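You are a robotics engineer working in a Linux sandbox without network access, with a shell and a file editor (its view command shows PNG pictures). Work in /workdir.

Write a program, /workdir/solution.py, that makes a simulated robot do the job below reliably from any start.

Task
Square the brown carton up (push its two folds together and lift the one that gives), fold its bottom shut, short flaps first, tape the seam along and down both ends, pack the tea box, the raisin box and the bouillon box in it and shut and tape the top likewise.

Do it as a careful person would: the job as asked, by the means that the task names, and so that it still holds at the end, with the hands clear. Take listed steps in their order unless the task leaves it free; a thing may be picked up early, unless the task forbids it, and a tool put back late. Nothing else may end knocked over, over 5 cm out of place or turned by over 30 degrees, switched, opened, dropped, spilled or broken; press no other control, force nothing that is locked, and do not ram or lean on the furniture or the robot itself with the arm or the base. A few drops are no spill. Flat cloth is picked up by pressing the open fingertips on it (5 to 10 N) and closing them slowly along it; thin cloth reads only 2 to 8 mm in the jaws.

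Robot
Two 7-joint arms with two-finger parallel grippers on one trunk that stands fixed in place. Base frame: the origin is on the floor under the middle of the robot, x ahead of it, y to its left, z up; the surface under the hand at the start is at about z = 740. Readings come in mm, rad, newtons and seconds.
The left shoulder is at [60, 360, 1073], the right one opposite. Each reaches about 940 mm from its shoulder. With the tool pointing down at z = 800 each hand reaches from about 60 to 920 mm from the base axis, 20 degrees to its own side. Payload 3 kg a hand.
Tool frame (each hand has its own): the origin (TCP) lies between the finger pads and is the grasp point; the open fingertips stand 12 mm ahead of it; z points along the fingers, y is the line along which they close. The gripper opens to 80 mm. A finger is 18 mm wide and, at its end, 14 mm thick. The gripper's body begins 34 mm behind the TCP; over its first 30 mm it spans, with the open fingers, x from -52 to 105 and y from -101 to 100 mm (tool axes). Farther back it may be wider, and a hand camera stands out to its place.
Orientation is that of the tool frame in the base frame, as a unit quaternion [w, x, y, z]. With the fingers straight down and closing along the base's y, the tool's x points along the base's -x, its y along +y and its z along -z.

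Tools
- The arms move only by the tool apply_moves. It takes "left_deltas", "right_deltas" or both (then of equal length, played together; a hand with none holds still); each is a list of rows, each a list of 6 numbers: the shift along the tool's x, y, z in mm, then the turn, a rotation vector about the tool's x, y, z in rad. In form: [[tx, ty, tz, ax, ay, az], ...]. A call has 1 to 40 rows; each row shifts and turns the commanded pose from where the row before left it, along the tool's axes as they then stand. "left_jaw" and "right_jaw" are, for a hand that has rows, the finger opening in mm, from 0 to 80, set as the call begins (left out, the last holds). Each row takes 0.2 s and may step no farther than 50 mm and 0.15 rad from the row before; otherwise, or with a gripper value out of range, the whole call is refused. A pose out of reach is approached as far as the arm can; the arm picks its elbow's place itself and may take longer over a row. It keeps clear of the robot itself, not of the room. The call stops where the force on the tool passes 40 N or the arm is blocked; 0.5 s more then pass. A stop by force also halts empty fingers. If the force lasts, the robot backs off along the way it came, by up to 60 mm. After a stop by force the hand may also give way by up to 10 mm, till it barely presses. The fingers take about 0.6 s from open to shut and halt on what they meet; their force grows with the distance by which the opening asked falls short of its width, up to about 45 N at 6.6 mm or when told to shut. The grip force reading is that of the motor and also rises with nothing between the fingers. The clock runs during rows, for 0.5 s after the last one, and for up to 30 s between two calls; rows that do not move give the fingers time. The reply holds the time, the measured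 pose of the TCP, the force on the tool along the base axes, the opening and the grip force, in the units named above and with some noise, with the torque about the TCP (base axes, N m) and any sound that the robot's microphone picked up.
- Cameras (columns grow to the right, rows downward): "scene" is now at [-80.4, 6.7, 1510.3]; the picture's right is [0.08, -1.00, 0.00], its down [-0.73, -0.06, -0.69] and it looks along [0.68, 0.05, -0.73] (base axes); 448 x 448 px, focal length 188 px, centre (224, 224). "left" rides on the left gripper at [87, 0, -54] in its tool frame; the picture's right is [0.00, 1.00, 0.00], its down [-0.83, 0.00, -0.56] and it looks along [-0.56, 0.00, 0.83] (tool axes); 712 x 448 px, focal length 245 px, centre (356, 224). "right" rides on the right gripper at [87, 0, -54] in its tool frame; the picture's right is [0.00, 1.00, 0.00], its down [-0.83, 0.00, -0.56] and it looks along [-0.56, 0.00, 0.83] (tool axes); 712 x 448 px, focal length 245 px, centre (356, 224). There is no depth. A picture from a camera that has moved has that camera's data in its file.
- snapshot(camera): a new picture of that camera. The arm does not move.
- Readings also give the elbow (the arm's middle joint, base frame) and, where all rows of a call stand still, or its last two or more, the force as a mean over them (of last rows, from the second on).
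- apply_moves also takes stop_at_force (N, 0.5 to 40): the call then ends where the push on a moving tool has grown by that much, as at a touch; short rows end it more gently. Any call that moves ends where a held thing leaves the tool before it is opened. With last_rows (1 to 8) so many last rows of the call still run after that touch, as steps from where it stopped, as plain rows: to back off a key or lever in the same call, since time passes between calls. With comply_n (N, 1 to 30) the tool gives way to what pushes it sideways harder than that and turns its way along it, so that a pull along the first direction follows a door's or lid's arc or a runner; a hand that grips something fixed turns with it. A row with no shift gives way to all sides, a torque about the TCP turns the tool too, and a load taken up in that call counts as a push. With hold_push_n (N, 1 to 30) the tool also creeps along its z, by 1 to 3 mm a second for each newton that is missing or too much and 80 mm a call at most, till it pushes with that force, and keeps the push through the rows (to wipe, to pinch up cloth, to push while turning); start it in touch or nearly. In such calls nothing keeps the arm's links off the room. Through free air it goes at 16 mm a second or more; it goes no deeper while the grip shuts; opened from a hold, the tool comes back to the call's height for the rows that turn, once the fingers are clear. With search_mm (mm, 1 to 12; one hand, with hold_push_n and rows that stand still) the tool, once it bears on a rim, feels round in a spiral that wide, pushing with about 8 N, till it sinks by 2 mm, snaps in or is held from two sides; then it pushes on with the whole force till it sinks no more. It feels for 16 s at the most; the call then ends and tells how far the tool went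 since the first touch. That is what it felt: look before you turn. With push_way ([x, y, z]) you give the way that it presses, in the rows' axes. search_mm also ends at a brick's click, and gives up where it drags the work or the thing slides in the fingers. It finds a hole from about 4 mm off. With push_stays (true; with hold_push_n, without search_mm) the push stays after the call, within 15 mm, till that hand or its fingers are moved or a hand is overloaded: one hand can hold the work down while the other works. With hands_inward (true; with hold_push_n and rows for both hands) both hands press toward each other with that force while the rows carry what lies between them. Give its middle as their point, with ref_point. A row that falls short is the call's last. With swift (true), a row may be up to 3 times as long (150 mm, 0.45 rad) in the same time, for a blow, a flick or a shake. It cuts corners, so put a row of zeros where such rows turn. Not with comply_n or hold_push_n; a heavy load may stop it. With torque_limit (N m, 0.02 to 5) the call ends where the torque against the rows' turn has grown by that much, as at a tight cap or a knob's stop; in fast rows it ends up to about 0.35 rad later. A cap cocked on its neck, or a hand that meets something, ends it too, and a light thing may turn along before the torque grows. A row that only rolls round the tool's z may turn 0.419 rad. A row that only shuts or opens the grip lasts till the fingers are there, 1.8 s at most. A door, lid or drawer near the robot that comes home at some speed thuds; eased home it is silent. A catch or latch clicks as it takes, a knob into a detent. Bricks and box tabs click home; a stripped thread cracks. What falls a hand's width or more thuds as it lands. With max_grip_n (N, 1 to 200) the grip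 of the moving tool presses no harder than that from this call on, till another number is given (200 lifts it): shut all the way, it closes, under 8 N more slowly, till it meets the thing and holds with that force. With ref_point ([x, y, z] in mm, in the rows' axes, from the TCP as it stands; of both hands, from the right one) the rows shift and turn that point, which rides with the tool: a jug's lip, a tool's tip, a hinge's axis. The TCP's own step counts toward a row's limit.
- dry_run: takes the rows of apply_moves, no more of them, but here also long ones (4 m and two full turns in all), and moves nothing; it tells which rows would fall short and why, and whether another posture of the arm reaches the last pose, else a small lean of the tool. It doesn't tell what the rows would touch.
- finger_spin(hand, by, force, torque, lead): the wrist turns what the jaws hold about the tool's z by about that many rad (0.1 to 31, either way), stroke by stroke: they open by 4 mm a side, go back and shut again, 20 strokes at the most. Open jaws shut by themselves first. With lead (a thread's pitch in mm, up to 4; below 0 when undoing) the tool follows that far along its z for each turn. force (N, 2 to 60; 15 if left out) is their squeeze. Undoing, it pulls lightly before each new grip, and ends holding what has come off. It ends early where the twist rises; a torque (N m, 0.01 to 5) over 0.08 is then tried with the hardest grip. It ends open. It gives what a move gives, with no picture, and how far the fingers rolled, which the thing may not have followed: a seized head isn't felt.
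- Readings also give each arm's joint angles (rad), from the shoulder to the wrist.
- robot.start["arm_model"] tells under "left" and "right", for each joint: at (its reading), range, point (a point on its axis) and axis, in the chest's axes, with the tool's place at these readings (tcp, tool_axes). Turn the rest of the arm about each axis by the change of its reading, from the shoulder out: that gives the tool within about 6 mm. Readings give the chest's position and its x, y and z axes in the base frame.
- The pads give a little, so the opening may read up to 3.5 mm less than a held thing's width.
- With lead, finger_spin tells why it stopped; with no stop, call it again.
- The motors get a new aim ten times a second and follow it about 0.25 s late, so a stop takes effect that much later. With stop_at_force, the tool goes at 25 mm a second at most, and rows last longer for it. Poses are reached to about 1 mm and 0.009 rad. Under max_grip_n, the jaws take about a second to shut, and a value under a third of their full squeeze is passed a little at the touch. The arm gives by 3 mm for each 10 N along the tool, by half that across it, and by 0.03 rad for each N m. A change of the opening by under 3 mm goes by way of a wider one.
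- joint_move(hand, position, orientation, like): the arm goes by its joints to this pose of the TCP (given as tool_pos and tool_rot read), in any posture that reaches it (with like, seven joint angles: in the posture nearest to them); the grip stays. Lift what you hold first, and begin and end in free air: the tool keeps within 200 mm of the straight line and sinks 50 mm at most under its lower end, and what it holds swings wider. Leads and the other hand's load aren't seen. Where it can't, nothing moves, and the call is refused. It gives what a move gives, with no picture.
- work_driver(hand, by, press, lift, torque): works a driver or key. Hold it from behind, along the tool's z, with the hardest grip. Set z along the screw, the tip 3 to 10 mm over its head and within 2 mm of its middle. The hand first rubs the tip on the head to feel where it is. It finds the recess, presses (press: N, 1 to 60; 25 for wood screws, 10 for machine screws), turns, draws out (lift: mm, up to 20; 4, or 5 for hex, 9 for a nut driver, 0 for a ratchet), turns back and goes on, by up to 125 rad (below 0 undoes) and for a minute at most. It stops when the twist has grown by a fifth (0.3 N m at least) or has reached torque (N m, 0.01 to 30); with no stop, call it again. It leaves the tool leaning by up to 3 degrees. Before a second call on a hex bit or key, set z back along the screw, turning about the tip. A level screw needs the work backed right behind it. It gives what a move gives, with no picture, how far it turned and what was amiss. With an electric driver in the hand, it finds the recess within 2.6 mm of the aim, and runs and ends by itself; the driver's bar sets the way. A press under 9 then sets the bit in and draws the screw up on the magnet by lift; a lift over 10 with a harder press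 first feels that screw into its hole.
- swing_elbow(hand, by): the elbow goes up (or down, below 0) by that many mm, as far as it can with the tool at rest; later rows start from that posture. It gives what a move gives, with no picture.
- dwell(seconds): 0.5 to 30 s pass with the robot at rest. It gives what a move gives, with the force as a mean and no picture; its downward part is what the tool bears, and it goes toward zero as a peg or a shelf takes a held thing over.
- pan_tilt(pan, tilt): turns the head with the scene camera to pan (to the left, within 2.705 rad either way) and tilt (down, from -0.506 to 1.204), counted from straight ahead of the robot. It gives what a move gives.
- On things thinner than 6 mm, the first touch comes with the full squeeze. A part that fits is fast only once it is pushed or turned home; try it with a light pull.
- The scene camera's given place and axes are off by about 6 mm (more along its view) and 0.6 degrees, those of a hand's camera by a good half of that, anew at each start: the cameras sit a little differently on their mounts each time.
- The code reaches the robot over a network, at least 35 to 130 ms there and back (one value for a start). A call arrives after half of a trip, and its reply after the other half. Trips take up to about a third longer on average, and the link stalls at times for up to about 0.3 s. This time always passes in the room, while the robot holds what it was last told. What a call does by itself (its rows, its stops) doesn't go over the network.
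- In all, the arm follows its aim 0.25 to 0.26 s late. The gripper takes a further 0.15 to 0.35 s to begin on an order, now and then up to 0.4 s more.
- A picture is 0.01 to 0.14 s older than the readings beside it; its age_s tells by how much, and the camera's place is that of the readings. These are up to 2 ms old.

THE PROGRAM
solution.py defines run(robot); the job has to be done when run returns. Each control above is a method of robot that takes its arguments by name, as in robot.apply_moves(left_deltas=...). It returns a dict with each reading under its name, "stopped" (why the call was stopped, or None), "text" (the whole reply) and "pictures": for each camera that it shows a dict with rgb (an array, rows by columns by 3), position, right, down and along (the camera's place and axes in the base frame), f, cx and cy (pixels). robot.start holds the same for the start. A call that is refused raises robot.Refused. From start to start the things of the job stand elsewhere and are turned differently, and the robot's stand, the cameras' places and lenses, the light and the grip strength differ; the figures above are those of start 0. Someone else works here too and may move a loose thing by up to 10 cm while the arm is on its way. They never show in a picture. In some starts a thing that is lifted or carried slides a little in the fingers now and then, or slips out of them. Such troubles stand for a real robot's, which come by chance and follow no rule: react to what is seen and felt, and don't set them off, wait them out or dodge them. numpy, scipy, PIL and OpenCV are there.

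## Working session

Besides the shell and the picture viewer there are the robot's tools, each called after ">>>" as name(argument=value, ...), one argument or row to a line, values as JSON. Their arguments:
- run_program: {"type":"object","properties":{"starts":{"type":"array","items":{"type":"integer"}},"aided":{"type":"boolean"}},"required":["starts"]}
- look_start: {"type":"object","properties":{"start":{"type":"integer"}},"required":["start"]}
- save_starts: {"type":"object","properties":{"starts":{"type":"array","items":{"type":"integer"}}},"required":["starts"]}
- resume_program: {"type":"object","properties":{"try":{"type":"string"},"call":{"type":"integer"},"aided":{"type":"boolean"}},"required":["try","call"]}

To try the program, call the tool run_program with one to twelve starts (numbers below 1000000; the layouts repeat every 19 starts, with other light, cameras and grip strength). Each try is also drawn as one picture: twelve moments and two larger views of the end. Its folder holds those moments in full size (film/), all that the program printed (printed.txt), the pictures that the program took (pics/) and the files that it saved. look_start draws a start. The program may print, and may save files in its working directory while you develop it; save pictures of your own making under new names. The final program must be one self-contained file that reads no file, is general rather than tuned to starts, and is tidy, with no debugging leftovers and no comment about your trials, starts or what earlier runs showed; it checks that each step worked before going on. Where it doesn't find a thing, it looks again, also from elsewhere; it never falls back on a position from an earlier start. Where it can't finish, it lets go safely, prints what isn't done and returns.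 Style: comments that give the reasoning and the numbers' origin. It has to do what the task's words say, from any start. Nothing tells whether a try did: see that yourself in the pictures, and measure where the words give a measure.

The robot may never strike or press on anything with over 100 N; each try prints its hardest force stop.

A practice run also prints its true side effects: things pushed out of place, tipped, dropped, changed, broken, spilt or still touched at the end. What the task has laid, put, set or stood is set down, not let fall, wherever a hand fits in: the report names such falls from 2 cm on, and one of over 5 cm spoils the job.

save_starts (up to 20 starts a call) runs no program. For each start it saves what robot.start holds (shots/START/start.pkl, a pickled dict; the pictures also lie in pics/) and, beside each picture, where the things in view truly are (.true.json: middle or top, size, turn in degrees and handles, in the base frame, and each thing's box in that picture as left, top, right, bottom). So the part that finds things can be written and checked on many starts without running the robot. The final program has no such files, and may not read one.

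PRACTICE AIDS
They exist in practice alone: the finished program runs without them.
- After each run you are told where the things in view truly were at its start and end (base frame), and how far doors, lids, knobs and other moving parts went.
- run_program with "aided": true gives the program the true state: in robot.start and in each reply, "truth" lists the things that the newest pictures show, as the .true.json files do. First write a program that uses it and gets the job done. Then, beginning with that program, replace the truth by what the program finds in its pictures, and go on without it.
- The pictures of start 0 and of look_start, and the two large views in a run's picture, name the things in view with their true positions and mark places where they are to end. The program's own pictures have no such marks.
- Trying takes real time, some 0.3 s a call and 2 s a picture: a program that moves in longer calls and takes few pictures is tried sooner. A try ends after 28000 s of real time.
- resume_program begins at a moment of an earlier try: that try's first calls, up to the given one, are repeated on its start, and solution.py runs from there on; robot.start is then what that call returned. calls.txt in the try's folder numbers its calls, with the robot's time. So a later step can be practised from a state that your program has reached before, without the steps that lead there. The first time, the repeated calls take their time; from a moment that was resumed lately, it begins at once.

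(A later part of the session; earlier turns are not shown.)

```bash
cd /workdir && wc -l src/* && cat src/p3_rig.py
```

```text
  256 src/p1_geometry.py
  254 src/p2_vision.py
  175 src/p3_rig.py
  920 src/p4_job.py
 1605 total

# ---------------------------------------------------------------- moving

class Trouble(Exception):
    """A step that did not work, in words."""


SHOULDERS = {hand: vec(60, 360 * side, 1073) for hand, side in SIDES.items()}
# Joint angles with the elbow up and a little outward, for a hand above the work.
ELBOW_UP = [0.1, 0.0, 0.3, 2.2, 0.25, 0.8, -0.9]
# The two edges of the fingertips: on the camera's side, which is the lower one when the hand leans, and opposite.
HEEL, TOE = vec(9, 0, 12), vec(-9, 0, 12)
# Blocks in the tool frame around the gripper's body, its camera and the wrist, with about 8 to spare.
HAND = [((-32, -109, -105), (32, 109, -26)), ((0, -32, -105), (122, 32, -35)), ((-62, -62, -260), (62, 62, -85))]


def reaches(hand, pose, spare=14):
    """Whether the arm's 719 are enough: its wrist joint lies 209 behind the TCP and 88 off the tool's axis."""
    x, y, z = (SHOULDERS[hand] - pose[0]) @ pose[1]
    return math.hypot(math.hypot(x, y) - 88, z + 209) < 719 - spare


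def shifted(pose, by):
    return pose[0] + by, pose[1]


def at_height(pose, z):
    return shifted(pose, (z - pose[0][2]) * Z)


def row(start, end):
    """Shift and turn from one pose to another, in the axes of the first."""
    return np.concatenate([(end[0] - start[0]) @ start[1], Rotation.from_matrix(start[1].T @ end[1]).as_rotvec()])


def after(pose, step):
    return pose[0] + pose[1] @ step[:3], pose[1] @ cv2.Rodrigues(step[3:])[0]


def both(value):
    return dict.fromkeys(SIDES, value)


class Rig:
    """The robot, moved by poses in the base frame."""

    def __init__(self, robot):
        self.robot, self.reply = robot, robot.start
        self.aim = {hand: self.pose(hand) for hand in SIDES}
        self.mounts = {hand: np.zeros(6) for hand in SIDES}
        self.casts = both(None)

    def pose(self, hand):
        w, x, y, z = self.reply[hand + "_tool_rot"]
        return vec(*self.reply[hand + "_tool_pos"]), Rotation.from_quat([x, y, z, w]).as_matrix()

    def force(self, hand):
        return vec(*self.reply[hand + "_wrist_force"])

    def width(self, hand):
        return self.reply[hand + "_width"]

    def heard(self, sound):
        return sound in str(self.reply.get("heard"))

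    def look(self, *hands):
        return [View(self.robot.snapshot(camera=hand)["pictures"][hand], self.casts[hand], self.mounts[hand])
                for hand in hands]

    def call(self, control, **arguments):
        try:
            self.reply = control(**arguments)
        except self.robot.Refused as refusal:
            raise Trouble(str(refusal)) from refusal
        return self.reply["stopped"]

    def move(self, legs, step=40.0, jaws=None, rest=0, **options):
        """Leads the hands straight from leg to leg (each a dict of hand: pose), `step` mm in 0.2 s at most.

        Returns whether a touch that was asked for ended the move. Any other stop is a Trouble.
        """
        jaws = jaws or {}
        hands = [hand for hand in SIDES if hand in jaws or any(hand in leg for leg in legs)]
        track = [dict(self.aim)]
        for leg in legs:
            start = track[-1]
            ways = {hand: row(start[hand], leg.get(hand, start[hand])) for hand in hands}
            count = int(max(max(norm(way[:3]) / step, norm(way[3:]) / 0.14) for way in ways.values()) - 0.01) + 1
            track += [{hand: after(start[hand], ways[hand] * k / count) for hand in hands} for k in range(1, count + 1)]
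        track += track[-1:] * rest
        for first in range(0, len(track) - 1, 40):
            part = track[first:first + 41]
            rows = {hand + "_deltas": [row(a[hand], b[hand]).tolist() for a, b in zip(part, part[1:])]
                    for hand in hands}
            openings = {hand + "_jaw": float(width) for hand, width in jaws.items() if first == 0}
            stop = self.call(self.robot.apply_moves, **rows, **openings, **options)
            short = "out of reach" in self.reply["text"]
            # Rows count from the commanded poses. After a stop those are where the hands stand.
            if stop:
                self.aim = {hand: self.pose(hand) for hand in SIDES}
                if "as much as was asked" in stop:
                    return True
                raise Trouble(stop)
            for hand in hands:
                # An unloaded hand is within 1 mm of its pose, so leaning on the reading keeps errors from adding up.
                trust = 1 if short else vec(0.5, 0.5, 0.5, 0.1, 0.1, 0.1) * (norm(self.force(hand)) < 1.5)
                self.aim[hand] = after(part[-1][hand], trust * row(part[-1][hand], self.pose(hand)))
            if short and max(norm(self.aim[hand][0] - part[-1][hand][0]) for hand in hands) > 20:
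                raise Trouble("a pose is out of reach")
        return False

    def unwind(self, hand):
        """The arm picks its elbow's place itself, and in time lets it wander inward, into the other's way."""
        if abs(self.reply[hand + "_joint angles"][2] - ELBOW_UP[2]) > 0.5:
            self.call(self.robot.joint_move, hand=hand, position=self.reply[hand + "_tool_pos"],
                      orientation=self.reply[hand + "_tool_rot"], like=ELBOW_UP)
            self.aim[hand] = self.pose(hand)

    def go(self, hand, *poses, jaw=None, **options):
        return self.move([{hand: pose} for pose in poses], jaws=None if jaw is None else {hand: jaw}, **options)

    def shift(self, hand, by, **options):
        return self.go(hand, shifted(self.aim[hand], by), **options)

    def press(self, hand, toward, least, weight=0.0):
        """Shifts the hand till it presses with `least` or a little more, or what it holds pries the jaws apart."""
        # The arm gives by about 1 mm for each newton at the roller, and by less than half that at the fingers.
        width, give, way, step = self.width(hand), 1.0, 0.0, 0.0
        for _ in range(9):
            lack = least + 2.5 - (weight - self.force(hand)) @ toward
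            if abs(lack) < 2.5 or self.width(hand) > width + 0.6:
                return way * toward
            if lack * step < 0:
                give /= 2.5
            step = np.clip(give * lack, -4, 4)
            self.shift(hand, step * toward, rest=5)
            way += step
        raise Trouble(f"the {hand} hand does not bear on the carton")

    def grip(self, hand, width, force=200):
        self.go(hand, self.aim[hand], jaw=width, max_grip_n=force)
        return self.width(hand)


# ---------------------------------------------------------------- poses of the hands at the carton

# A finger's corners along its length: it thickens from 14 at its end to 25 near the gripper's body.
FINGERS = np.array([(x, side * np.interp(z, (-22, -5), (25, 14)), z)
                    for x in (-9, 9) for side in (-1, 1) for z in np.arange(-34, 12.1, 0.5)])


def at_flap(crease, out, fold, radius, R, inside=False):
    """Fingers with axes R against a flap that is folded in by `fold`, their tips `radius` from its crease."""
    along = cos(fold) * Z - sin(fold) * out
    face = (cos(fold) * out + sin(fold) * Z) * (-1 if inside else 1)
    corners = (FINGERS - 12 * Z) @ R.T
    sunk = -(corners[radius + corners @ along <= FLAP] @ face).min()
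    return with_point(12 * Z, R, crease + radius * along + (sunk + BOARD / 2) * face)


def clamp(frame, x, z, half, pitch, lean=45):
    """Both hands against opposite walls. They lean outward, so that only the fingertips touch."""
    return {hand: frame.pose(with_point(TOE, turn(Y, pitch) @ leaning(side * Y, lean), (x, side * half, z)))
            for hand, side in SIDES.items()}


def overlooking(hand, place):
    """An upright hand, over all that stands on the table, whose camera has the place near the middle of its picture."""
    out = (SHOULDERS[hand] - place) * (1, 1, 0)
    return place + max(90, norm(out) - 760) * out / norm(out) + 1000 * Z, leaning(out / norm(out), 0)


def on_seam(frame, x, y, z):
    """The open left hand turned across the seam by 15 degrees, so that a fingertip is on each long flap."""
    return frame.pose(with_point(HEEL, leaning(heading(105), 45), (x, y, z)))
```

```bash
cd /workdir && sed -n 1,330p src/p4_job.py
```

```text
# ---------------------------------------------------------------- the job

# Where the hands go for the first look: x, y and the heading of the camera's side. Seeing the same
# things with the hand turned three ways tells how each camera sits on its mount.
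SURVEY = [{"left": (590, 180, 180), "right": (590, -330, 180)},
          {"left": (620, 20, 230), "right": (620, -430, 130)},
          {"left": (690, 190, 100), "right": (690, -500, 260)}]
SEEN, SURE = 0.55, 0.75     # shares of its outline at which a thing counts as found, and the search ends
WORK_ROOM = 230.0   # the leaning hands and their cameras come low within this of the carton's middle
OVER_FLAPS = 950.0  # at this height a box clears the spread flaps, and the fingers the upright one
TAIL = 45.0         # the tape goes this far down each end: just short of half the wall, as on the placard
AT_WALL = END + BOARD / 2 + ROLLER_RADIUS   # from the carton's middle to the roller's axle when it touches an end
LOW = TABLE + 55.0  # the roller's height on the way: the gun is heavy, and is carried no higher than need be
HOLD = 16.0         # pressed down this hard, the carton stays put under the roller
BOX_SQUEEZE = 25.0  # about ten times the heaviest box's weight, and no more, since they are of thin card
# For packing a box is held by its top 10 mm, with the camera tipped up, so that the hand stays over the rim.
PACKING_GRIP = {"leans": (-12,), "depth": -2.0}
# For each roll of a fallen gun: a turn that takes it past its tipping point, and the dip that puts its nose down.
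RIGHTING = {-90: (50, 0), 90: (-50, 7), 180: (90, 28)}


def footprint(thing, frame=None):
    """The rectangle that a thing covers where it is, or would cover at `frame`."""
    corners = thing.frame().local(np.vstack(thing.parts(thing.state)))
    return (frame or thing.frame()).points(block(corners.min(axis=0), corners.max(axis=0))[[0, 2, 6, 4]])[:, :2]


def finger_room(box, frame=None):
    """The rectangle that the fingers need to come down on a box: 8 of play and 14 of finger on each side."""
    half = vec(14, box.size[1] / 2 + 24, 0)
    return (frame or box.frame()).points(block(-half, half)[[0, 2, 6, 4]])[:, :2]


def gap(first, second):
    """The widest gap between two rectangles across any of their sides; below 0 they overlap."""
    sides = np.array([corners[i + 1] - corners[i] for corners in (first, second) for i in (0, 1)])
    a, b = (corners @ (sides.T / np.linalg.norm(sides, axis=1)) for corners in (first, second))
    return float(np.maximum(a.min(axis=0) - b.max(axis=0), b.min(axis=0) - a.max(axis=0)).max())


class Job:
    def __init__(self, robot):
        self.rig = Rig(robot)
        self.table = self.spot = self.clearing = self.gun_home = None
        self.carton = Carton("lying", False, 0, 0, 60, corner=178)
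        self.carton.doubt[3:] = 0.01
        self.gun = Gun()
        self.boxes = [Box(name, size) for name, size in BOXES.items()]
        self.loads = {}             # hand: the pose at which it took up what it carries
        self.fresh_tape = False     # a strip is on that has not been looked at yet

    # ---- looking

    def find(self, thing, views):
        """Fits the thing where it was last, else near there, else anywhere. Returns whether it is seen."""
        best, found = SEEN, None
        for radius in (0, 40, 120, None):
            for guise in [{}] + thing.guises():
                guess = copy.deepcopy(thing)
                vars(guess).update(guise)
                quality = match(guess, views, radius, self.table) - 0.08 * bool(guise)
                if quality > best:
                    best, found = quality, guess
                if best > SURE and radius == 0:
                    break
            if best > SURE:
                break
        if found:
            vars(thing).update(vars(found))
        return found is not None

    def look(self, *hands):
        views = self.rig.look(*hands)
        for view in views:
            view.leave_out_floor(self.table)
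        return views

    def survey(self):
        """Finds the table's edges and the things on it, and how the cameras sit."""
        things, views = [self.carton, self.gun] + self.boxes, []
        for offset in (vec(0, 0, 1020), vec(-40, -70, 1110), vec(20, 70, 970)):
            for stops in SURVEY:
                self.rig.move([{hand: (vec(x, y, 0) + offset, leaning(heading(side), 0))
                                for hand, (x, y, side) in stops.items()}], jaws=both(0))
                views = views[-4:] + self.rig.look(*SIDES)
            for k, hand in enumerate(SIDES):
                self.rig.casts[hand] = np.median([view.cast for view in views[k::2]], axis=0)
            self.table = Table(views)
            for view in views:
                view.leave_out_floor(self.table)
            for thing in things:
                match(thing, views, None, self.table)
            fit(things, views, (10, 8, 6, 4, 3), list(self.rig.mounts.values()))
            missing = [thing.name for thing in things if not self.find(thing, views)]
            if not missing:
                break
        else:
            raise Trouble("not to be seen: " + ", ".join(missing))
        # Near the front edge the arms reach the far end of the seam; to the right there is room for the boxes.
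        self.spot = Frame(max(645, self.table.front + 92), -30)
        # A fallen gun is set right ahead of the right arm, a gun's length from the carton.
        self.clearing = vec(self.table.front + 160, -470, 0)
        # The flat carton's outline is the same after a half turn, but the slots between its upper
        # flaps lie off its middle, away from the fold that gives.
        frame = self.carton.frame()
        ahead, behind = (darkness(views, frame, end * (LENGTH - WIDTH) / 2) for end in (1, -1))
        self.carton.state[2] = 90 + wrap(frame.yaw - 90 + 180 * (behind > ahead))

    def lookout(self, hand, rise=0.0):
        """A pose above and beside the work, from which the camera has the whole carton in view."""
        out = heading(180 - 65 * SIDES[hand])
        height = self.carton.rim + 190 if self.carton.attitude == "standing" else 1050
        return self.spot.origin + 155 * out + (height + rise) * Z, leaning(out, 15)

    def step_aside(self, *hands):
        self.rig.move([{hand: shifted(self.lookout(hand), 230 * SIDES[hand] * Y) for hand in hands}])

    def see_carton(self, hands=tuple(SIDES)):
        for rise in (0, 70):
            self.rig.move([{hand: self.lookout(hand, rise) for hand in hands}], jaws=dict.fromkeys(hands, 0))
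            for hand in hands:
                self.rig.unwind(hand)
            views = self.look(*hands)
            if self.find(self.carton, views):
                return views
        raise Trouble("the carton does not look as it should")

    @contextlib.contextmanager
    def leading_to(self, carton):
        """For work that should make the carton like this. Even if it is cut short, a look tells whether it did."""
        try:
            yield
        except Trouble as trouble:
            print("Cut short:", trouble)
            self.let_go()
        before, self.carton = self.carton, carton
        try:
            self.see_carton()
        except Trouble:
            self.carton = before
            raise

    def feel(self, hands, axis, least, what):
        if min(abs(self.rig.force(hand) @ axis) for hand in hands) < least:
            raise Trouble(f"{what} is not under the fingers")

    # ---- handling loose things

    def gets_to(self, hand, pose, **margin):
        """Whether the arm reaches a pose at which the hand, fingers apart, is clear of the things on the table."""
        grid = np.array(list(itertools.product(np.linspace(0, 1, 9), repeat=3)))
        blocks = [part for thing in [self.carton] + self.boxes for part in thing.parts(thing.state)]
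        points = np.vstack([part[0] + grid @ (part[[1, 2, 4]] - part[0]) for part in blocks]
                           + [self.gun.points(np.vstack([GUN_NOSE, GUN_REEL[GUN_REEL[:, 0] > 20]]), self.gun.state)])
        local = (points[points[:, 2] > TABLE + 12] - pose[0]) @ pose[1]
        brushes = any(np.all((low < local) & (local < high), axis=1).any() for low, high in HAND)
        return reaches(hand, pose, **margin) and not brushes

    def drag(self, hand, place, path, twist, jaw, depth):
        """Slides a thing over the table under the fingertips, which grip better than the table does."""
        out = (SHOULDERS[hand] - place) * (1, 1, 0)
        poses = (with_point(HEEL, leaning(turn(Z, aside - twist / 2) @ out / norm(out), lean), place)
                 for aside in (0, 25, -25, 50, -50, 75, -75) for lean in (0, 10, 20, 30, 40))
        pose = next((pose for pose in poses if all(self.gets_to(hand, shifted(pose, up * Z)) for up in (0, 20))), None)
        if pose is None:
            raise Trouble("the fingers cannot get there")
        back = -45 * pose[1][:, 2]
        self.rig.go(hand, shifted(pose, 2 * back + 40 * Z), shifted(pose, back + 20 * Z), jaw=jaw)
        if self.rig.go(hand, shifted(pose, 20 * Z), shifted(pose, -12 * Z), stop_at_force=6):
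            start, *stops = (Frame(*(place + by)[:2], twist * k / len(path)) for k, by in enumerate([0] + path))
            pressed = start.local(self.rig.pose(hand)[0] - depth * Z), pose[1]
            self.rig.go(hand, *(frame.pose(pressed) for frame in [start] + stops), step=8)
        self.rig.go(hand, *(shifted(self.rig.aim[hand], by) for by in (20 * Z, 2 * back + 40 * Z)))

    def hover(self, hand, thing, grasp, height=110):
        """Follows a thing till a picture shows it where it was thought: from over its grasp, if there is one."""
        for _ in range(6):
            before, pose = thing.state.copy(), grasp()
            self.rig.go(hand, shifted(pose, height * Z) if pose else overlooking(hand, thing.frame().origin), jaw=80)
            if not self.find(thing, self.look(hand)):
                self.seek(hand, thing)
            elif norm(thing.state - before) < 12:
                return
        raise Trouble(f"the {thing.name} does not stay in its place")

    def seek(self, hand, thing):
        """Looks for a thing from several places, and in each way that it can lie."""
        views, stops = [], [stops[hand] for stops in SURVEY]
        poses = [(vec(x, y + 100 * SIDES[hand], 1040), leaning(heading(side), 0)) for x, y, side in stops]
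        self.rig.go(hand, at_height(self.rig.aim[hand], 1040))
        for pose in poses + [self.lookout(hand, 50)]:
            self.rig.go(hand, pose)
            views = views[-1:] + self.look(hand)
            if self.find(thing, views):
                return
        raise Trouble(f"the {thing.name} is not to be seen")

    def take(self, hand, pose, width, force=200):
        """Grips what is at the pose. Returns whether it was still there."""
        self.rig.go(hand, shifted(pose, 110 * Z), shifted(pose, 45 * Z), jaw=width + 16, step=20)
        if not self.rig.go(hand, pose, stop_at_force=8) and abs(self.rig.grip(hand, 0, force) - width) < 6:
            self.loads[hand] = pose
            return True
        self.rig.grip(hand, min(80, max(width, self.rig.width(hand)) + 16))
        self.rig.go(hand, shifted(pose, 110 * Z))
        return False

    def carry(self, hand, *poses, **options):
        """Moves with a thing in the hand. Returns whether it is still there."""
        try:
            self.rig.go(hand, *poses, **{"step": 30, **options})
        except Trouble:
            # A stop halts empty fingers too, so only shutting them again tells whether they are empty.
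            self.rig.go(hand, self.rig.aim[hand], jaw=0, rest=6)
            if self.rig.width(hand) > 12:
                raise
        if self.rig.width(hand) <= 12:
            print("Something slipped out of the", hand, "hand.")
            del self.loads[hand]
        return hand in self.loads

    def lower(self, hand, pose):
        """Brings what the hand carries down by feel, since it may have slid in the fingers."""
        height = np.clip(self.rig.aim[hand][0][2] - pose[0][2], 40, 200)
        return (self.carry(hand, shifted(pose, height * Z), shifted(pose, 40 * Z))
                and self.carry(hand, shifted(pose, -6 * Z), stop_at_force=6))

    def release(self, hand, width):
        self.rig.grip(hand, min(width, 80))
        del self.loads[hand]

    def put(self, hand, pose):
        if self.lower(hand, pose):
            self.release(hand, self.rig.width(hand) + 16)
            self.rig.shift(hand, 110 * Z)

    def hold_on(self, box, leans=(0, 10, -10, 20, -20), depth=8.0):
        """A grip across the box's width, in the box's frame; None if the left arm or its fingers cannot get there."""
        if self.room(box, box.frame()) < -2:
            return None
        box.state[2] = 120 + wrap(box.state[2] - 120, 180)      # the half turn that suits the wrist
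        holds = ((vec(0, 0, box.base + box.size[2] - depth), leaning(X, lean)) for lean in leans)
        return next((hold for hold in holds if all(self.gets_to("left", box.frame().pose(shifted(hold, up * Z)))
                                                     for up in (0, 50))), None)

    def approach(self, box, **grip):
        """Hovers over a box, or as near as the hand gets. Returns the grip, if there is one."""
        def grasp():
            hold = self.hold_on(box, **grip)
            return hold and box.frame().pose(hold)
        self.hover("left", box, grasp)
        return self.hold_on(box, **grip)

    def room(self, box, place, mine=finger_room, theirs=footprint):
        """The least gap between a rectangle of the box at that place and one of each other box."""
        return min((gap(mine(box, place), theirs(other)) for other in self.boxes if other is not box), default=math.inf)

    def parking_place(self, box):
        """The free place nearest the table's front left corner, with room for the fingers at every box."""
        half = box.size / 2
        for x in np.arange(self.table.front + half[1] + 15, 810, 4):
            for y in np.arange(min(self.table.left - half[0] - 8, 420), self.spot.origin[1] + WORK_ROOM + half[0], -8):
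                place = Frame(x, y, 90)
                if (self.room(box, place, footprint) > 12 and self.room(box, place) > 2
                        and self.room(box, place, footprint, finger_room) > 2):
                    return place
        return None

    def pull_free(self, box):
        """Drags a box that is too far away, or too near something else, to where it can be gripped."""
        now, carton = box.frame(), footprint(self.carton)
        berth = 90 if self.carton.attitude == "standing" else 20

        def cost(by):
            end = Frame(*(now.origin + by)[:2], now.yaw)
            x, y = footprint(box, end).T
            gaps = [x.min() - self.table.front, self.table.left - y.max(), gap(footprint(box, end), carton) - berth,
                    self.room(box, now.toward(end, 0.5), footprint), self.room(box, end, footprint),
                    self.room(box, end)]
            too_far = max(0, norm((end.origin - SHOULDERS["left"])[:2]) - 770)
            return sum(3 * max(0, 6 - width) for width in gaps) + too_far + 0.1 * norm(by)

        by = min((length * heading(way) for length in (25, 50, 80) for way in range(0, 360, 20)), key=cost)
        far = {hand: norm((now.origin - SHOULDERS[hand])[:2]) for hand in SIDES}
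        hand, idle = ("right", "left") if far["left"] > max(far["right"], 880) else ("left", "right")
        # The fingers press toward the arm's side, but 20 inside the edge, so that the box does not tip.
        inner = np.maximum(box.size[:2] / 2 - 20, 0)
        near = np.clip(0.06 * now.local(SHOULDERS[hand])[:2], -inner, inner)
        self.step_aside(idle)
        self.drag(hand, now.points((*near, box.base + box.size[2])), [by], 0, jaw=0, depth=2)
        self.step_aside("right")
        box.state[:2] += by[:2]

    def out_of_the_way(self, box):
        return (footprint(box)[:, 1].min() > self.spot.origin[1] + WORK_ROOM - 6
                and self.hold_on(box, **PACKING_GRIP) is not None)

    def park(self, box):
        """Takes a box one step toward the side of the table: drags it free, or carries it there."""
        hold = self.approach(box)
        if hold is None:
            return self.pull_free(box)
        place, grasp = self.parking_place(box), box.frame().pose(hold)
        if place and self.take("left", grasp, box.size[1], BOX_SQUEEZE) and self.carry("left", shifted(grasp, 60 * Z)):
            self.put("left", place.pose(hold))
            box.state[:] = *self.rig.aim["left"][0][:2], place.yaw
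            if not self.find(box, self.look("left")):
                self.seek("left", box)

    def clear_room(self):
        """Parks the boxes that lie where the carton will be worked on, or too far away to be packed."""
        for _ in range(12):
            waiting = [box for box in self.boxes if not self.out_of_the_way(box)]
            if not waiting:
                return
            box = min(waiting, key=lambda other: (self.hold_on(other) is None, other.state[0]))
            if not self.parking_place(box):
                # A box that lies askew at the side wastes room there.
                box = max(self.boxes, key=lambda other: (other not in waiting) * (1 + abs(cos(other.state[2]))))
            self.park(box)
        raise Trouble("the boxes are still in the way")

    # ---- setting the carton up

    def lay_straight(self):
        """Slides the flat carton to the work spot, with its folds left and right."""
        goal = Frame(self.table.front + 112, self.spot.origin[1] - 70, 90)
        for _ in range(8):
            self.see_carton()
```

```bash
cd /workdir && sed -n 330,620p src/p4_job.py
```

```text
            self.see_carton()
            now = self.carton.frame()
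            way, twist = goal.origin - now.origin, wrap(goal.yaw - now.yaw)
            if norm(way) < 15 and abs(twist) < 7:
                return
            # It is turned only at the spot, where its corners sweep nothing.
            twist = np.clip(twist, -50, 50) if norm(way) < 50 or abs(twist) < 8 else 0
            # Friction lets it turn much more easily while it also slides, so a turn goes by a detour.
            detour = way / 2 - min(40, 3 * abs(twist)) * Y
            self.drag("right", now.origin + (TABLE + 2 * BOARD) * Z, [detour, way], twist, jaw=80, depth=9)
            self.carton.state[:3] += *way[:2], twist
        raise Trouble("the flat carton would not slide into place")

    def open_up(self):
        """Pushes the two folds together and lifts the right one, which gives, along its arc."""
        if self.carton.state[3] > 170:
            self.lay_straight()
        rig, fold, first = self.rig, (LENGTH + WIDTH) / 2, 178 - self.carton.state[3]
        x, y, _ = self.carton.frame().points((WIDTH / 2 * (cos(first) - 1), 0, 0))
        # As it opens the carton is slid to the right, so that the left hand's camera stays clear of the boxes.
        start, end = (Frame(x, at, self.carton.state[2] - 90) for at in (y, self.spot.origin[1] - 125))

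        def left(frame, angle, push, up=0.0):
            # A push on the upper layer would hold the fold shut, so at first only the fingers' edges touch, on the
            # lower one. Then they leave the table, on which they would jam, and lean back as their wall comes over.
            z, lean, overhang = (np.interp(angle, (8, 20, 50, 65, 90, 100, 115), values) for values in (
                (1.8, 3.6, 4.5, 8, 13, 20, 35), (6, 5, 4, 11, 22, 31, 44), (0, 0.5, 1.5, 0.5, 2, 5, 18)))
            return frame.pose(with_point(TOE, leaning(Y, lean), (0, fold + overhang - push, TABLE + z + up)))

        def right(frame, angle, push, up=0.0):
            y, z = WIDTH * (1 - cos(angle)) + push - fold, TABLE + 9 + WIDTH * sin(angle) + up
            return frame.pose(with_point(TOE - 7 * Z, leaning(-Y, -11 - angle / 4), (0, y, z)))

        def hands(frame, angle, push, up=0.0):
            return {"left": left(frame, angle, push, up), "right": right(frame, angle, push, up + 4 * (angle < 10))}

        with self.leading_to(Carton("lying", False, *end.points((0, 30, 0))[:2], end.yaw + 90, corner=114)):
            rig.move([hands(start, first, -15, 110)], jaws=both(60))
            rig.move([hands(start, first, -10, 14)], step=20)
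            rig.move([hands(start, first, -10, up) for up in (-1, 0)], step=2)
            # Only the flat carton needs a hard push, of about 20 N.
            arc = [hands(start.toward(end, np.interp(angle, (max(first, 60), 105), (0, 1))), angle,
                         np.interp(angle, (8, 20, 35, 60), (11, 9, 5, 2))) for angle in span(first, 115, 8)]
            rig.move(arc[:2], step=3, rest=5)
            rig.move(arc[2:7], step=7.5, rest=2)
            if abs(rig.force("right")[1]) > 23:
                rig.move(arc[6::-1] + [hands(start, first, -10)], step=7.5)
                raise Trouble("the carton rises flat")
            rig.move(arc[7:] + [{"right": right(end, angle, 0)} for angle in (105, 95, 85, 75)], step=7.5)
            rig.move([{"left": shifted(rig.aim["left"], vec(0, 30, 130)),
                       "right": shifted(rig.aim["right"], vec(0, -60, 60))}])
        if self.carton.state[3] > 130:
            raise Trouble("the carton fell flat again")

    def stand_up(self):
        """Takes the open sleeve between both hands and tips it onto one end, at the work spot."""
        rig, frame, spot = self.rig, self.carton.frame(90), self.spot
        squeeze, lying, standing = END - 3.5, BOARD + WIDTH / 2, TABLE + OPEN
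        with self.leading_to(Carton("standing", False, *spot.origin[:2], 92, corner=78)):
            rig.move([clamp(frame, 0, TABLE + lying + 130, 180, -20), clamp(frame, 0, TABLE + lying, 145, -40)],
                     jaws=both(50))
            rig.move([clamp(frame, 0, TABLE + lying, half, -40) for half in (135, 125, 118, 113, 109, 106, squeeze)])
            # The sleeve's lowest edge is kept 8 over the table while it turns.
            rig.move([clamp(frame.toward(spot, tip / 90), 0, TABLE + 8 + OPEN * sin(tip) + lying * cos(tip),
                            squeeze, tip - 40) for tip in span(0, 90, 5)]
                     + [clamp(spot, 0, standing - 1, squeeze, 50)], step=6)
            rig.move([clamp(spot, 0, standing, half, 50) for half in (107, 111, 116, 122, 130)]
                     + [clamp(spot, 0, standing + 60, 190, 20), clamp(spot, 0, standing + OPEN + 50, 190, 0)])

    def shear(self, by):
        """Pushes the end walls of the standing sleeve past each other, and brings it back to the work spot."""
        def hands(frame, angle, half, z=TABLE + OPEN):
            return {hand: frame.pose(with_point(TOE, leaning(side * Y, 45),
                                                (side * END * sin(angle), side * (half - END * (1 - cos(angle))), z)))
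                    for hand, side in SIDES.items()}

        frame, spot, high, rooms = self.carton.frame(90), self.spot, TABLE + 2 * OPEN + 50, (30, 22, 15, 8, 3, -2)
        self.rig.move([hands(frame, 0, 190, high), hands(frame, 0, 160)], jaws=both(80))
        self.rig.move([hands(frame, 0, END + room) for room in rooms]
                      + [hands(frame, angle, END - 6) for angle in span(0, by, 3)], rest=3)
        self.rig.move([hands(spot.toward(frame, angle / by), angle, END - 6) for angle in span(by, 0, 3)]
                      + [hands(spot, 0, END + room) for room in rooms[::-1]] + [hands(spot, 0, 180, high)])
        self.carton.state[:4] = *spot.origin[:2], 90, 90
        self.see_carton()

    def square(self):
        """Shears the sleeve past square by as much as its corners spring back, and corrects by what is then seen."""
        shears = {"open": 38.0, "back": -22.0}
        for _ in range(4):
            way = "open" if self.carton.state[3] < 90 else "back"
            self.shear(shears[way])
            # Within 3 degrees of square the short flaps slide down between the long ones.
            skew = self.carton.state[3] - 90.5
            if abs(skew) < 3:
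                return
            shears[way] -= skew
        raise Trouble("the carton would not stay square")

    # ---- shutting an end

    def fold_short_flaps(self):
        """Folds both short flaps well into the carton, so that they spring back no farther than half shut."""
        frame, crease = self.carton.frame(90), self.carton.middle + SHORT_CREASE

        def hands(fold, up=0.0, out=0.0):
            # Turned by 28 degrees, the gripper's body just passes between the upright long flaps.
            radius = np.interp(fold, (-50, -10, 90, 130), (60, 50, 48, 44))
            return {hand: frame.pose(at_flap(vec(10, side * (END + out), crease + up), side * Y, fold, radius,
                                             turn(X, -45 * side) @ turn(Z, -28 * side) @ DOWN))
                    for hand, side in SIDES.items()}

        first = min(self.carton.flaps[:2]) - 15
        self.rig.move([hands(first, 110, 35), hands(first, 15, 35)], jaws=both(0))
        self.rig.move([hands(fold) for fold in span(first, 120, 6)], step=10, rest=4)
        self.feel(SIDES, Z, 2, "a short flap")
        self.rig.move([hands(fold) for fold in span(120, 15, 15)] + [hands(10, 60), hands(10, 130, 40)])
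        self.carton.flaps[:2] = 60
        self.see_carton()

    def pinch(self, frame, up=0.0):
        """The right hand at the upright long flap on the carton's -b side."""
        return frame.pose((vec(0, -SIDE, self.carton.rim + 50 + up), DOWN))

    def pinch_flap(self):
        lean = 62 * sin(self.carton.flaps[3])
        frame = self.carton.frame()
        over = shifted(self.pinch(frame), frame.R @ (lean * Y))
        self.rig.go("right", shifted(over, 90 * Z), shifted(over, 50 * Z), jaw=50)
        if self.rig.go("right", over, self.pinch(frame), stop_at_force=12) or not 0.5 < self.rig.grip("right", 0) < 7:
            raise Trouble("the long flap did not come between the fingers")

    def swivel(self, yaw):
        """Turns the carton by the pinched flap, and brings it back to the work spot."""
        start, end = self.carton.frame(), Frame(*self.spot.origin[:2], yaw)
        self.rig.go("right", *(self.pinch(start.toward(end, part), 0.5) for part in span(0, 1, 0.07)))
        self.rig.grip("right", 40)
        self.rig.shift("right", 80 * Z)
        self.carton.state[:3] = *end.origin[:2], yaw
        self.see_carton()

    def folding(self, hand, fold, up=0.0, out=0.0):
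        """An open hand at the outside of the long flap on its side. The left one works toward the near end."""
        side, left = SIDES[hand], hand == "left"
        radius = np.interp(fold, (0, 40, 85), (60 if left else 69, 55, 50))
        return self.carton.frame().pose(at_flap(vec(-35 * left, side * (SIDE + out), self.carton.rim + up), side * Y,
                                                fold, radius, leaning(side * Y, 40 if left else 45)))

    def fold_long_flaps(self):
        """Folds the long flaps over the short ones, one after the other."""
        rig, flaps = self.rig, self.carton.flaps

        def holding(up):
            return self.carton.frame().pose(with_point(HEEL, leaning(Y, 8), (0, 30, self.carton.rim + up)))

        # A left finger on each short flap keeps them under the long one, and the carton on the table.
        first = min(flaps[3], 10) - 20
        rig.move([{"left": holding(110), "right": self.folding("right", first, up=60, out=10)},
                  {"right": self.folding("right", first)}], jaws=both(80))
        if max(flaps[2:]) < 25:
            rig.go("left", *(holding(up) for up in [80, *span(55, -12 if self.carton.sealed else -3, 8)]))
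        rig.go("right", *(self.folding("right", fold) for fold in span(first, 80, 5)), step=8)
        rig.go("left", holding(110))
        rig.go("right", self.folding("right", 92, up=-8), step=4)
        self.feel(["right"], Z, 6, "the first long flap")
        first = min(flaps[2], 10) - 20
        rig.go("left", self.folding("left", first, 110, 35), self.folding("left", first, 10, 35))
        rig.go("left", *(self.folding("left", fold) for fold in span(first, 85, 5)), step=12)
        # The left hand takes over both long flaps, so that the right one is free for the tape gun.
        rig.go("left", *(on_seam(self.carton.frame(), -45, 0, self.carton.rim + up) for up in (7, -6)), step=6)
        rig.go("right", self.folding("right", 90, up=40), self.lookout("right"))
        rig.press("left", -Z, HOLD)
        flaps[:] = 90
        self.see_carton(["right"])

    def hold_down(self, x, y):
        above, near, on = (on_seam(self.carton.frame(), x, y, self.carton.rim + up) for up in (70, 12, -6))
        self.rig.go("left", above, near, jaw=80, step=25)
        self.rig.go("left", on, step=4, rest=3)
        self.rig.press("left", -Z, HOLD)

    # ---- taping

    def rolling(self, x, z, pitch, y=0.0):
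        """The right hand with the gun upright, its roller at x and z from the seam's middle.

        The handle is tipped back by `pitch`, or by as much more as the arm needs to get there.
        """
        gun = turn(Y, -pitch) @ axes(-Y, -Z)
        grip = vec(x, y, self.carton.rim + z) + gun @ (GUN_GRIP - GUN_ROLLER)
        pose = self.carton.frame().pose((grip, gun @ GUN_HOLD))
        return pose if pitch >= 20 or reaches("right", pose) else self.rolling(x, z, pitch + 2, y)

    def roll_over(self, twist, dip):
        """Turns a fallen gun about its handle, on free table beside the carton, and lets it settle on its next side."""
        # The gripper's body, 101 to each side and 34 behind the TCP, has to stay off the table.
        height = TABLE + 14 + 101 * abs(sin(twist)) - 34 * cos(twist)
        place, R = self.clearing + height * Z, turn(Y, dip) @ turn(X, twist) @ GUN_HOLD
        if self.lower("right", (place, R)):
            self.release("right", 80)
            aside = place - 160 * R[:, 2] * (0, 1, 1)
            self.rig.go("right", (aside, R), (aside + 100 * Z, R), step=20)
        self.gun.state[:3] = place[0] - self.gun.grip[0], place[1], 0

    def gun_grasp(self):
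        """The pose in which to take the gun; None if it lies against the carton, too far off or the wrong way round."""
        grasp = self.gun.grasp()
        return grasp if abs(wrap(self.gun.state[2] - 20)) < 100 and self.gets_to("right", grasp, spare=0) else None

    def pull_gun_free(self):
        """Drags the gun by its reel onto free table, first away from the carton. There its handle is swung round."""
        gun = self.gun
        reel = gun.points(GUN_REEL, gun.state)
        top = vec(*reel.mean(axis=0)[:2], reel[:, 2].max())
        way = self.clearing - top * (1, 1, 0)
        if norm(way) > 70:
            if not self.gun_home:
                way *= 35 / norm(way)       # it has not fallen, so it is to end near where it lies
            self.drag("right", top, [way * Y, way], 0, jaw=16, depth=4)
            gun.state[:2] += way[:2]
        else:
            end, swing = gun.points(GUN_GRIP - 80 * X, gun.state) + 8 * Z, np.clip(wrap(20 - gun.state[2]), -110, 110)
            arc = [turn(Z, by) @ (end - top) + top - end for by in span(0, swing, 15)]
            self.drag("right", end, arc, 0, jaw=0, depth=4)
            gun.state[2] += swing

    def fetch_gun(self):
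        """Takes the gun up. After a slip it is found, set right and taken again."""
        for _ in range(12):
            # Only the red hub is sure to be known from close by.
            self.hover("right", self.gun, lambda: not self.gun.roll and self.gun_grasp(), height=160)
            grasp = self.gun_grasp()
            if grasp is None:
                self.pull_gun_free()
            elif self.gun.roll:
                if self.take("right", grasp, self.gun.width) and self.carry("right", shifted(grasp, 80 * Z)):
                    self.roll_over(*RIGHTING[self.gun.roll])
            elif self.take("right", grasp, self.gun.width):
                self.loads["right"] = self.gun_home = self.gun_home or grasp
                if self.carry("right", shifted(grasp, 60 * Z)):
                    return
        raise Trouble("the tape gun would not come into the hand")

    def bring_gun(self):
        """Fetches the gun and brings it round to the carton's far end, upright."""
        for _ in range(4):
            self.fetch_gun()
            beside = self.rolling(AT_WALL, LOW - self.carton.rim, 40, -260)
            corner = self.rolling(AT_WALL + 25, -TAIL, 15, -110)
            if self.carry("right", beside, corner, self.rolling(AT_WALL + 15, -TAIL, 0)):
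                # Unless the gun has slid by 20 or more, its handle is right under the lens, up to the picture's top.
                view, = self.look("right")
                if view.mask("red")[:10].mean() > 0.12:
                    return
                if self.carry("right", shifted(corner, 30 * Z), shifted(beside, 90 * Z)):
                    self.put("right", (self.clearing + (TABLE + GUN_HEIGHT) * Z, GUN_HOLD))
            self.see_carton(["right"])
        raise Trouble("the tape gun would not stay in the hand")

    def roll_tape(self):
        """Rolls one strip up the far end, along the seam and down the near end, and tears it off on the blade."""
        frame, rim, rig = self.carton.frame(), self.carton.rim, self.rig
        wall, top, slack = AT_WALL, AT_WALL - END, np.zeros(3)

        def roll(*stations, step=6):
            rig.go("right", *(shifted(self.rolling(*station), slack) for station in stations), step=step, rest=5)

        def press(toward, least):
            slack[:] += rig.press("right", frame.R @ toward, least, weight)

        rig.press("left", -Z, HOLD)
        roll((wall + 15, -TAIL, 0))
        # The tape sticks from about 4 N on. The handle points along the push as nearly as the arm can reach.
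        weight, width = rig.force("right"), rig.width("right")
        roll((wall - 6, -TAIL, 0))
        press(-X, 5.2)
        roll((wall - 6, -2, 0), (wall - 8, 6, 5), (wall - 17, 8, 8), (wall - 28, top - 6, 8))
        # In a weak grip the gun gives way, and the roller stays caught on the edge till it is eased up.
        while (rig.force("right") - weight) @ frame.R @ X > 3 or rig.width("right") > width + 1:
            slack[2] += 2.5
            if slack[2] > 18:
                raise Trouble("the roller does not get over the edge")
            roll((wall - 28, top - 6, 8))
        press(-Z, 7)
        roll((35, top - 6, 8), step=8)
        press(-Z, 7)
        # The tape holds the far half shut now, so the left hand makes way and comes down behind the roller.
        rig.go("left", on_seam(frame, -45, 120, rim + 73), on_seam(frame, 35, 120, rim + 73))
        slack[:2] = 0
        roll((-85, top - 6, 14), step=10)
        press(-Z, 6)
        self.hold_down(55, 48)
```

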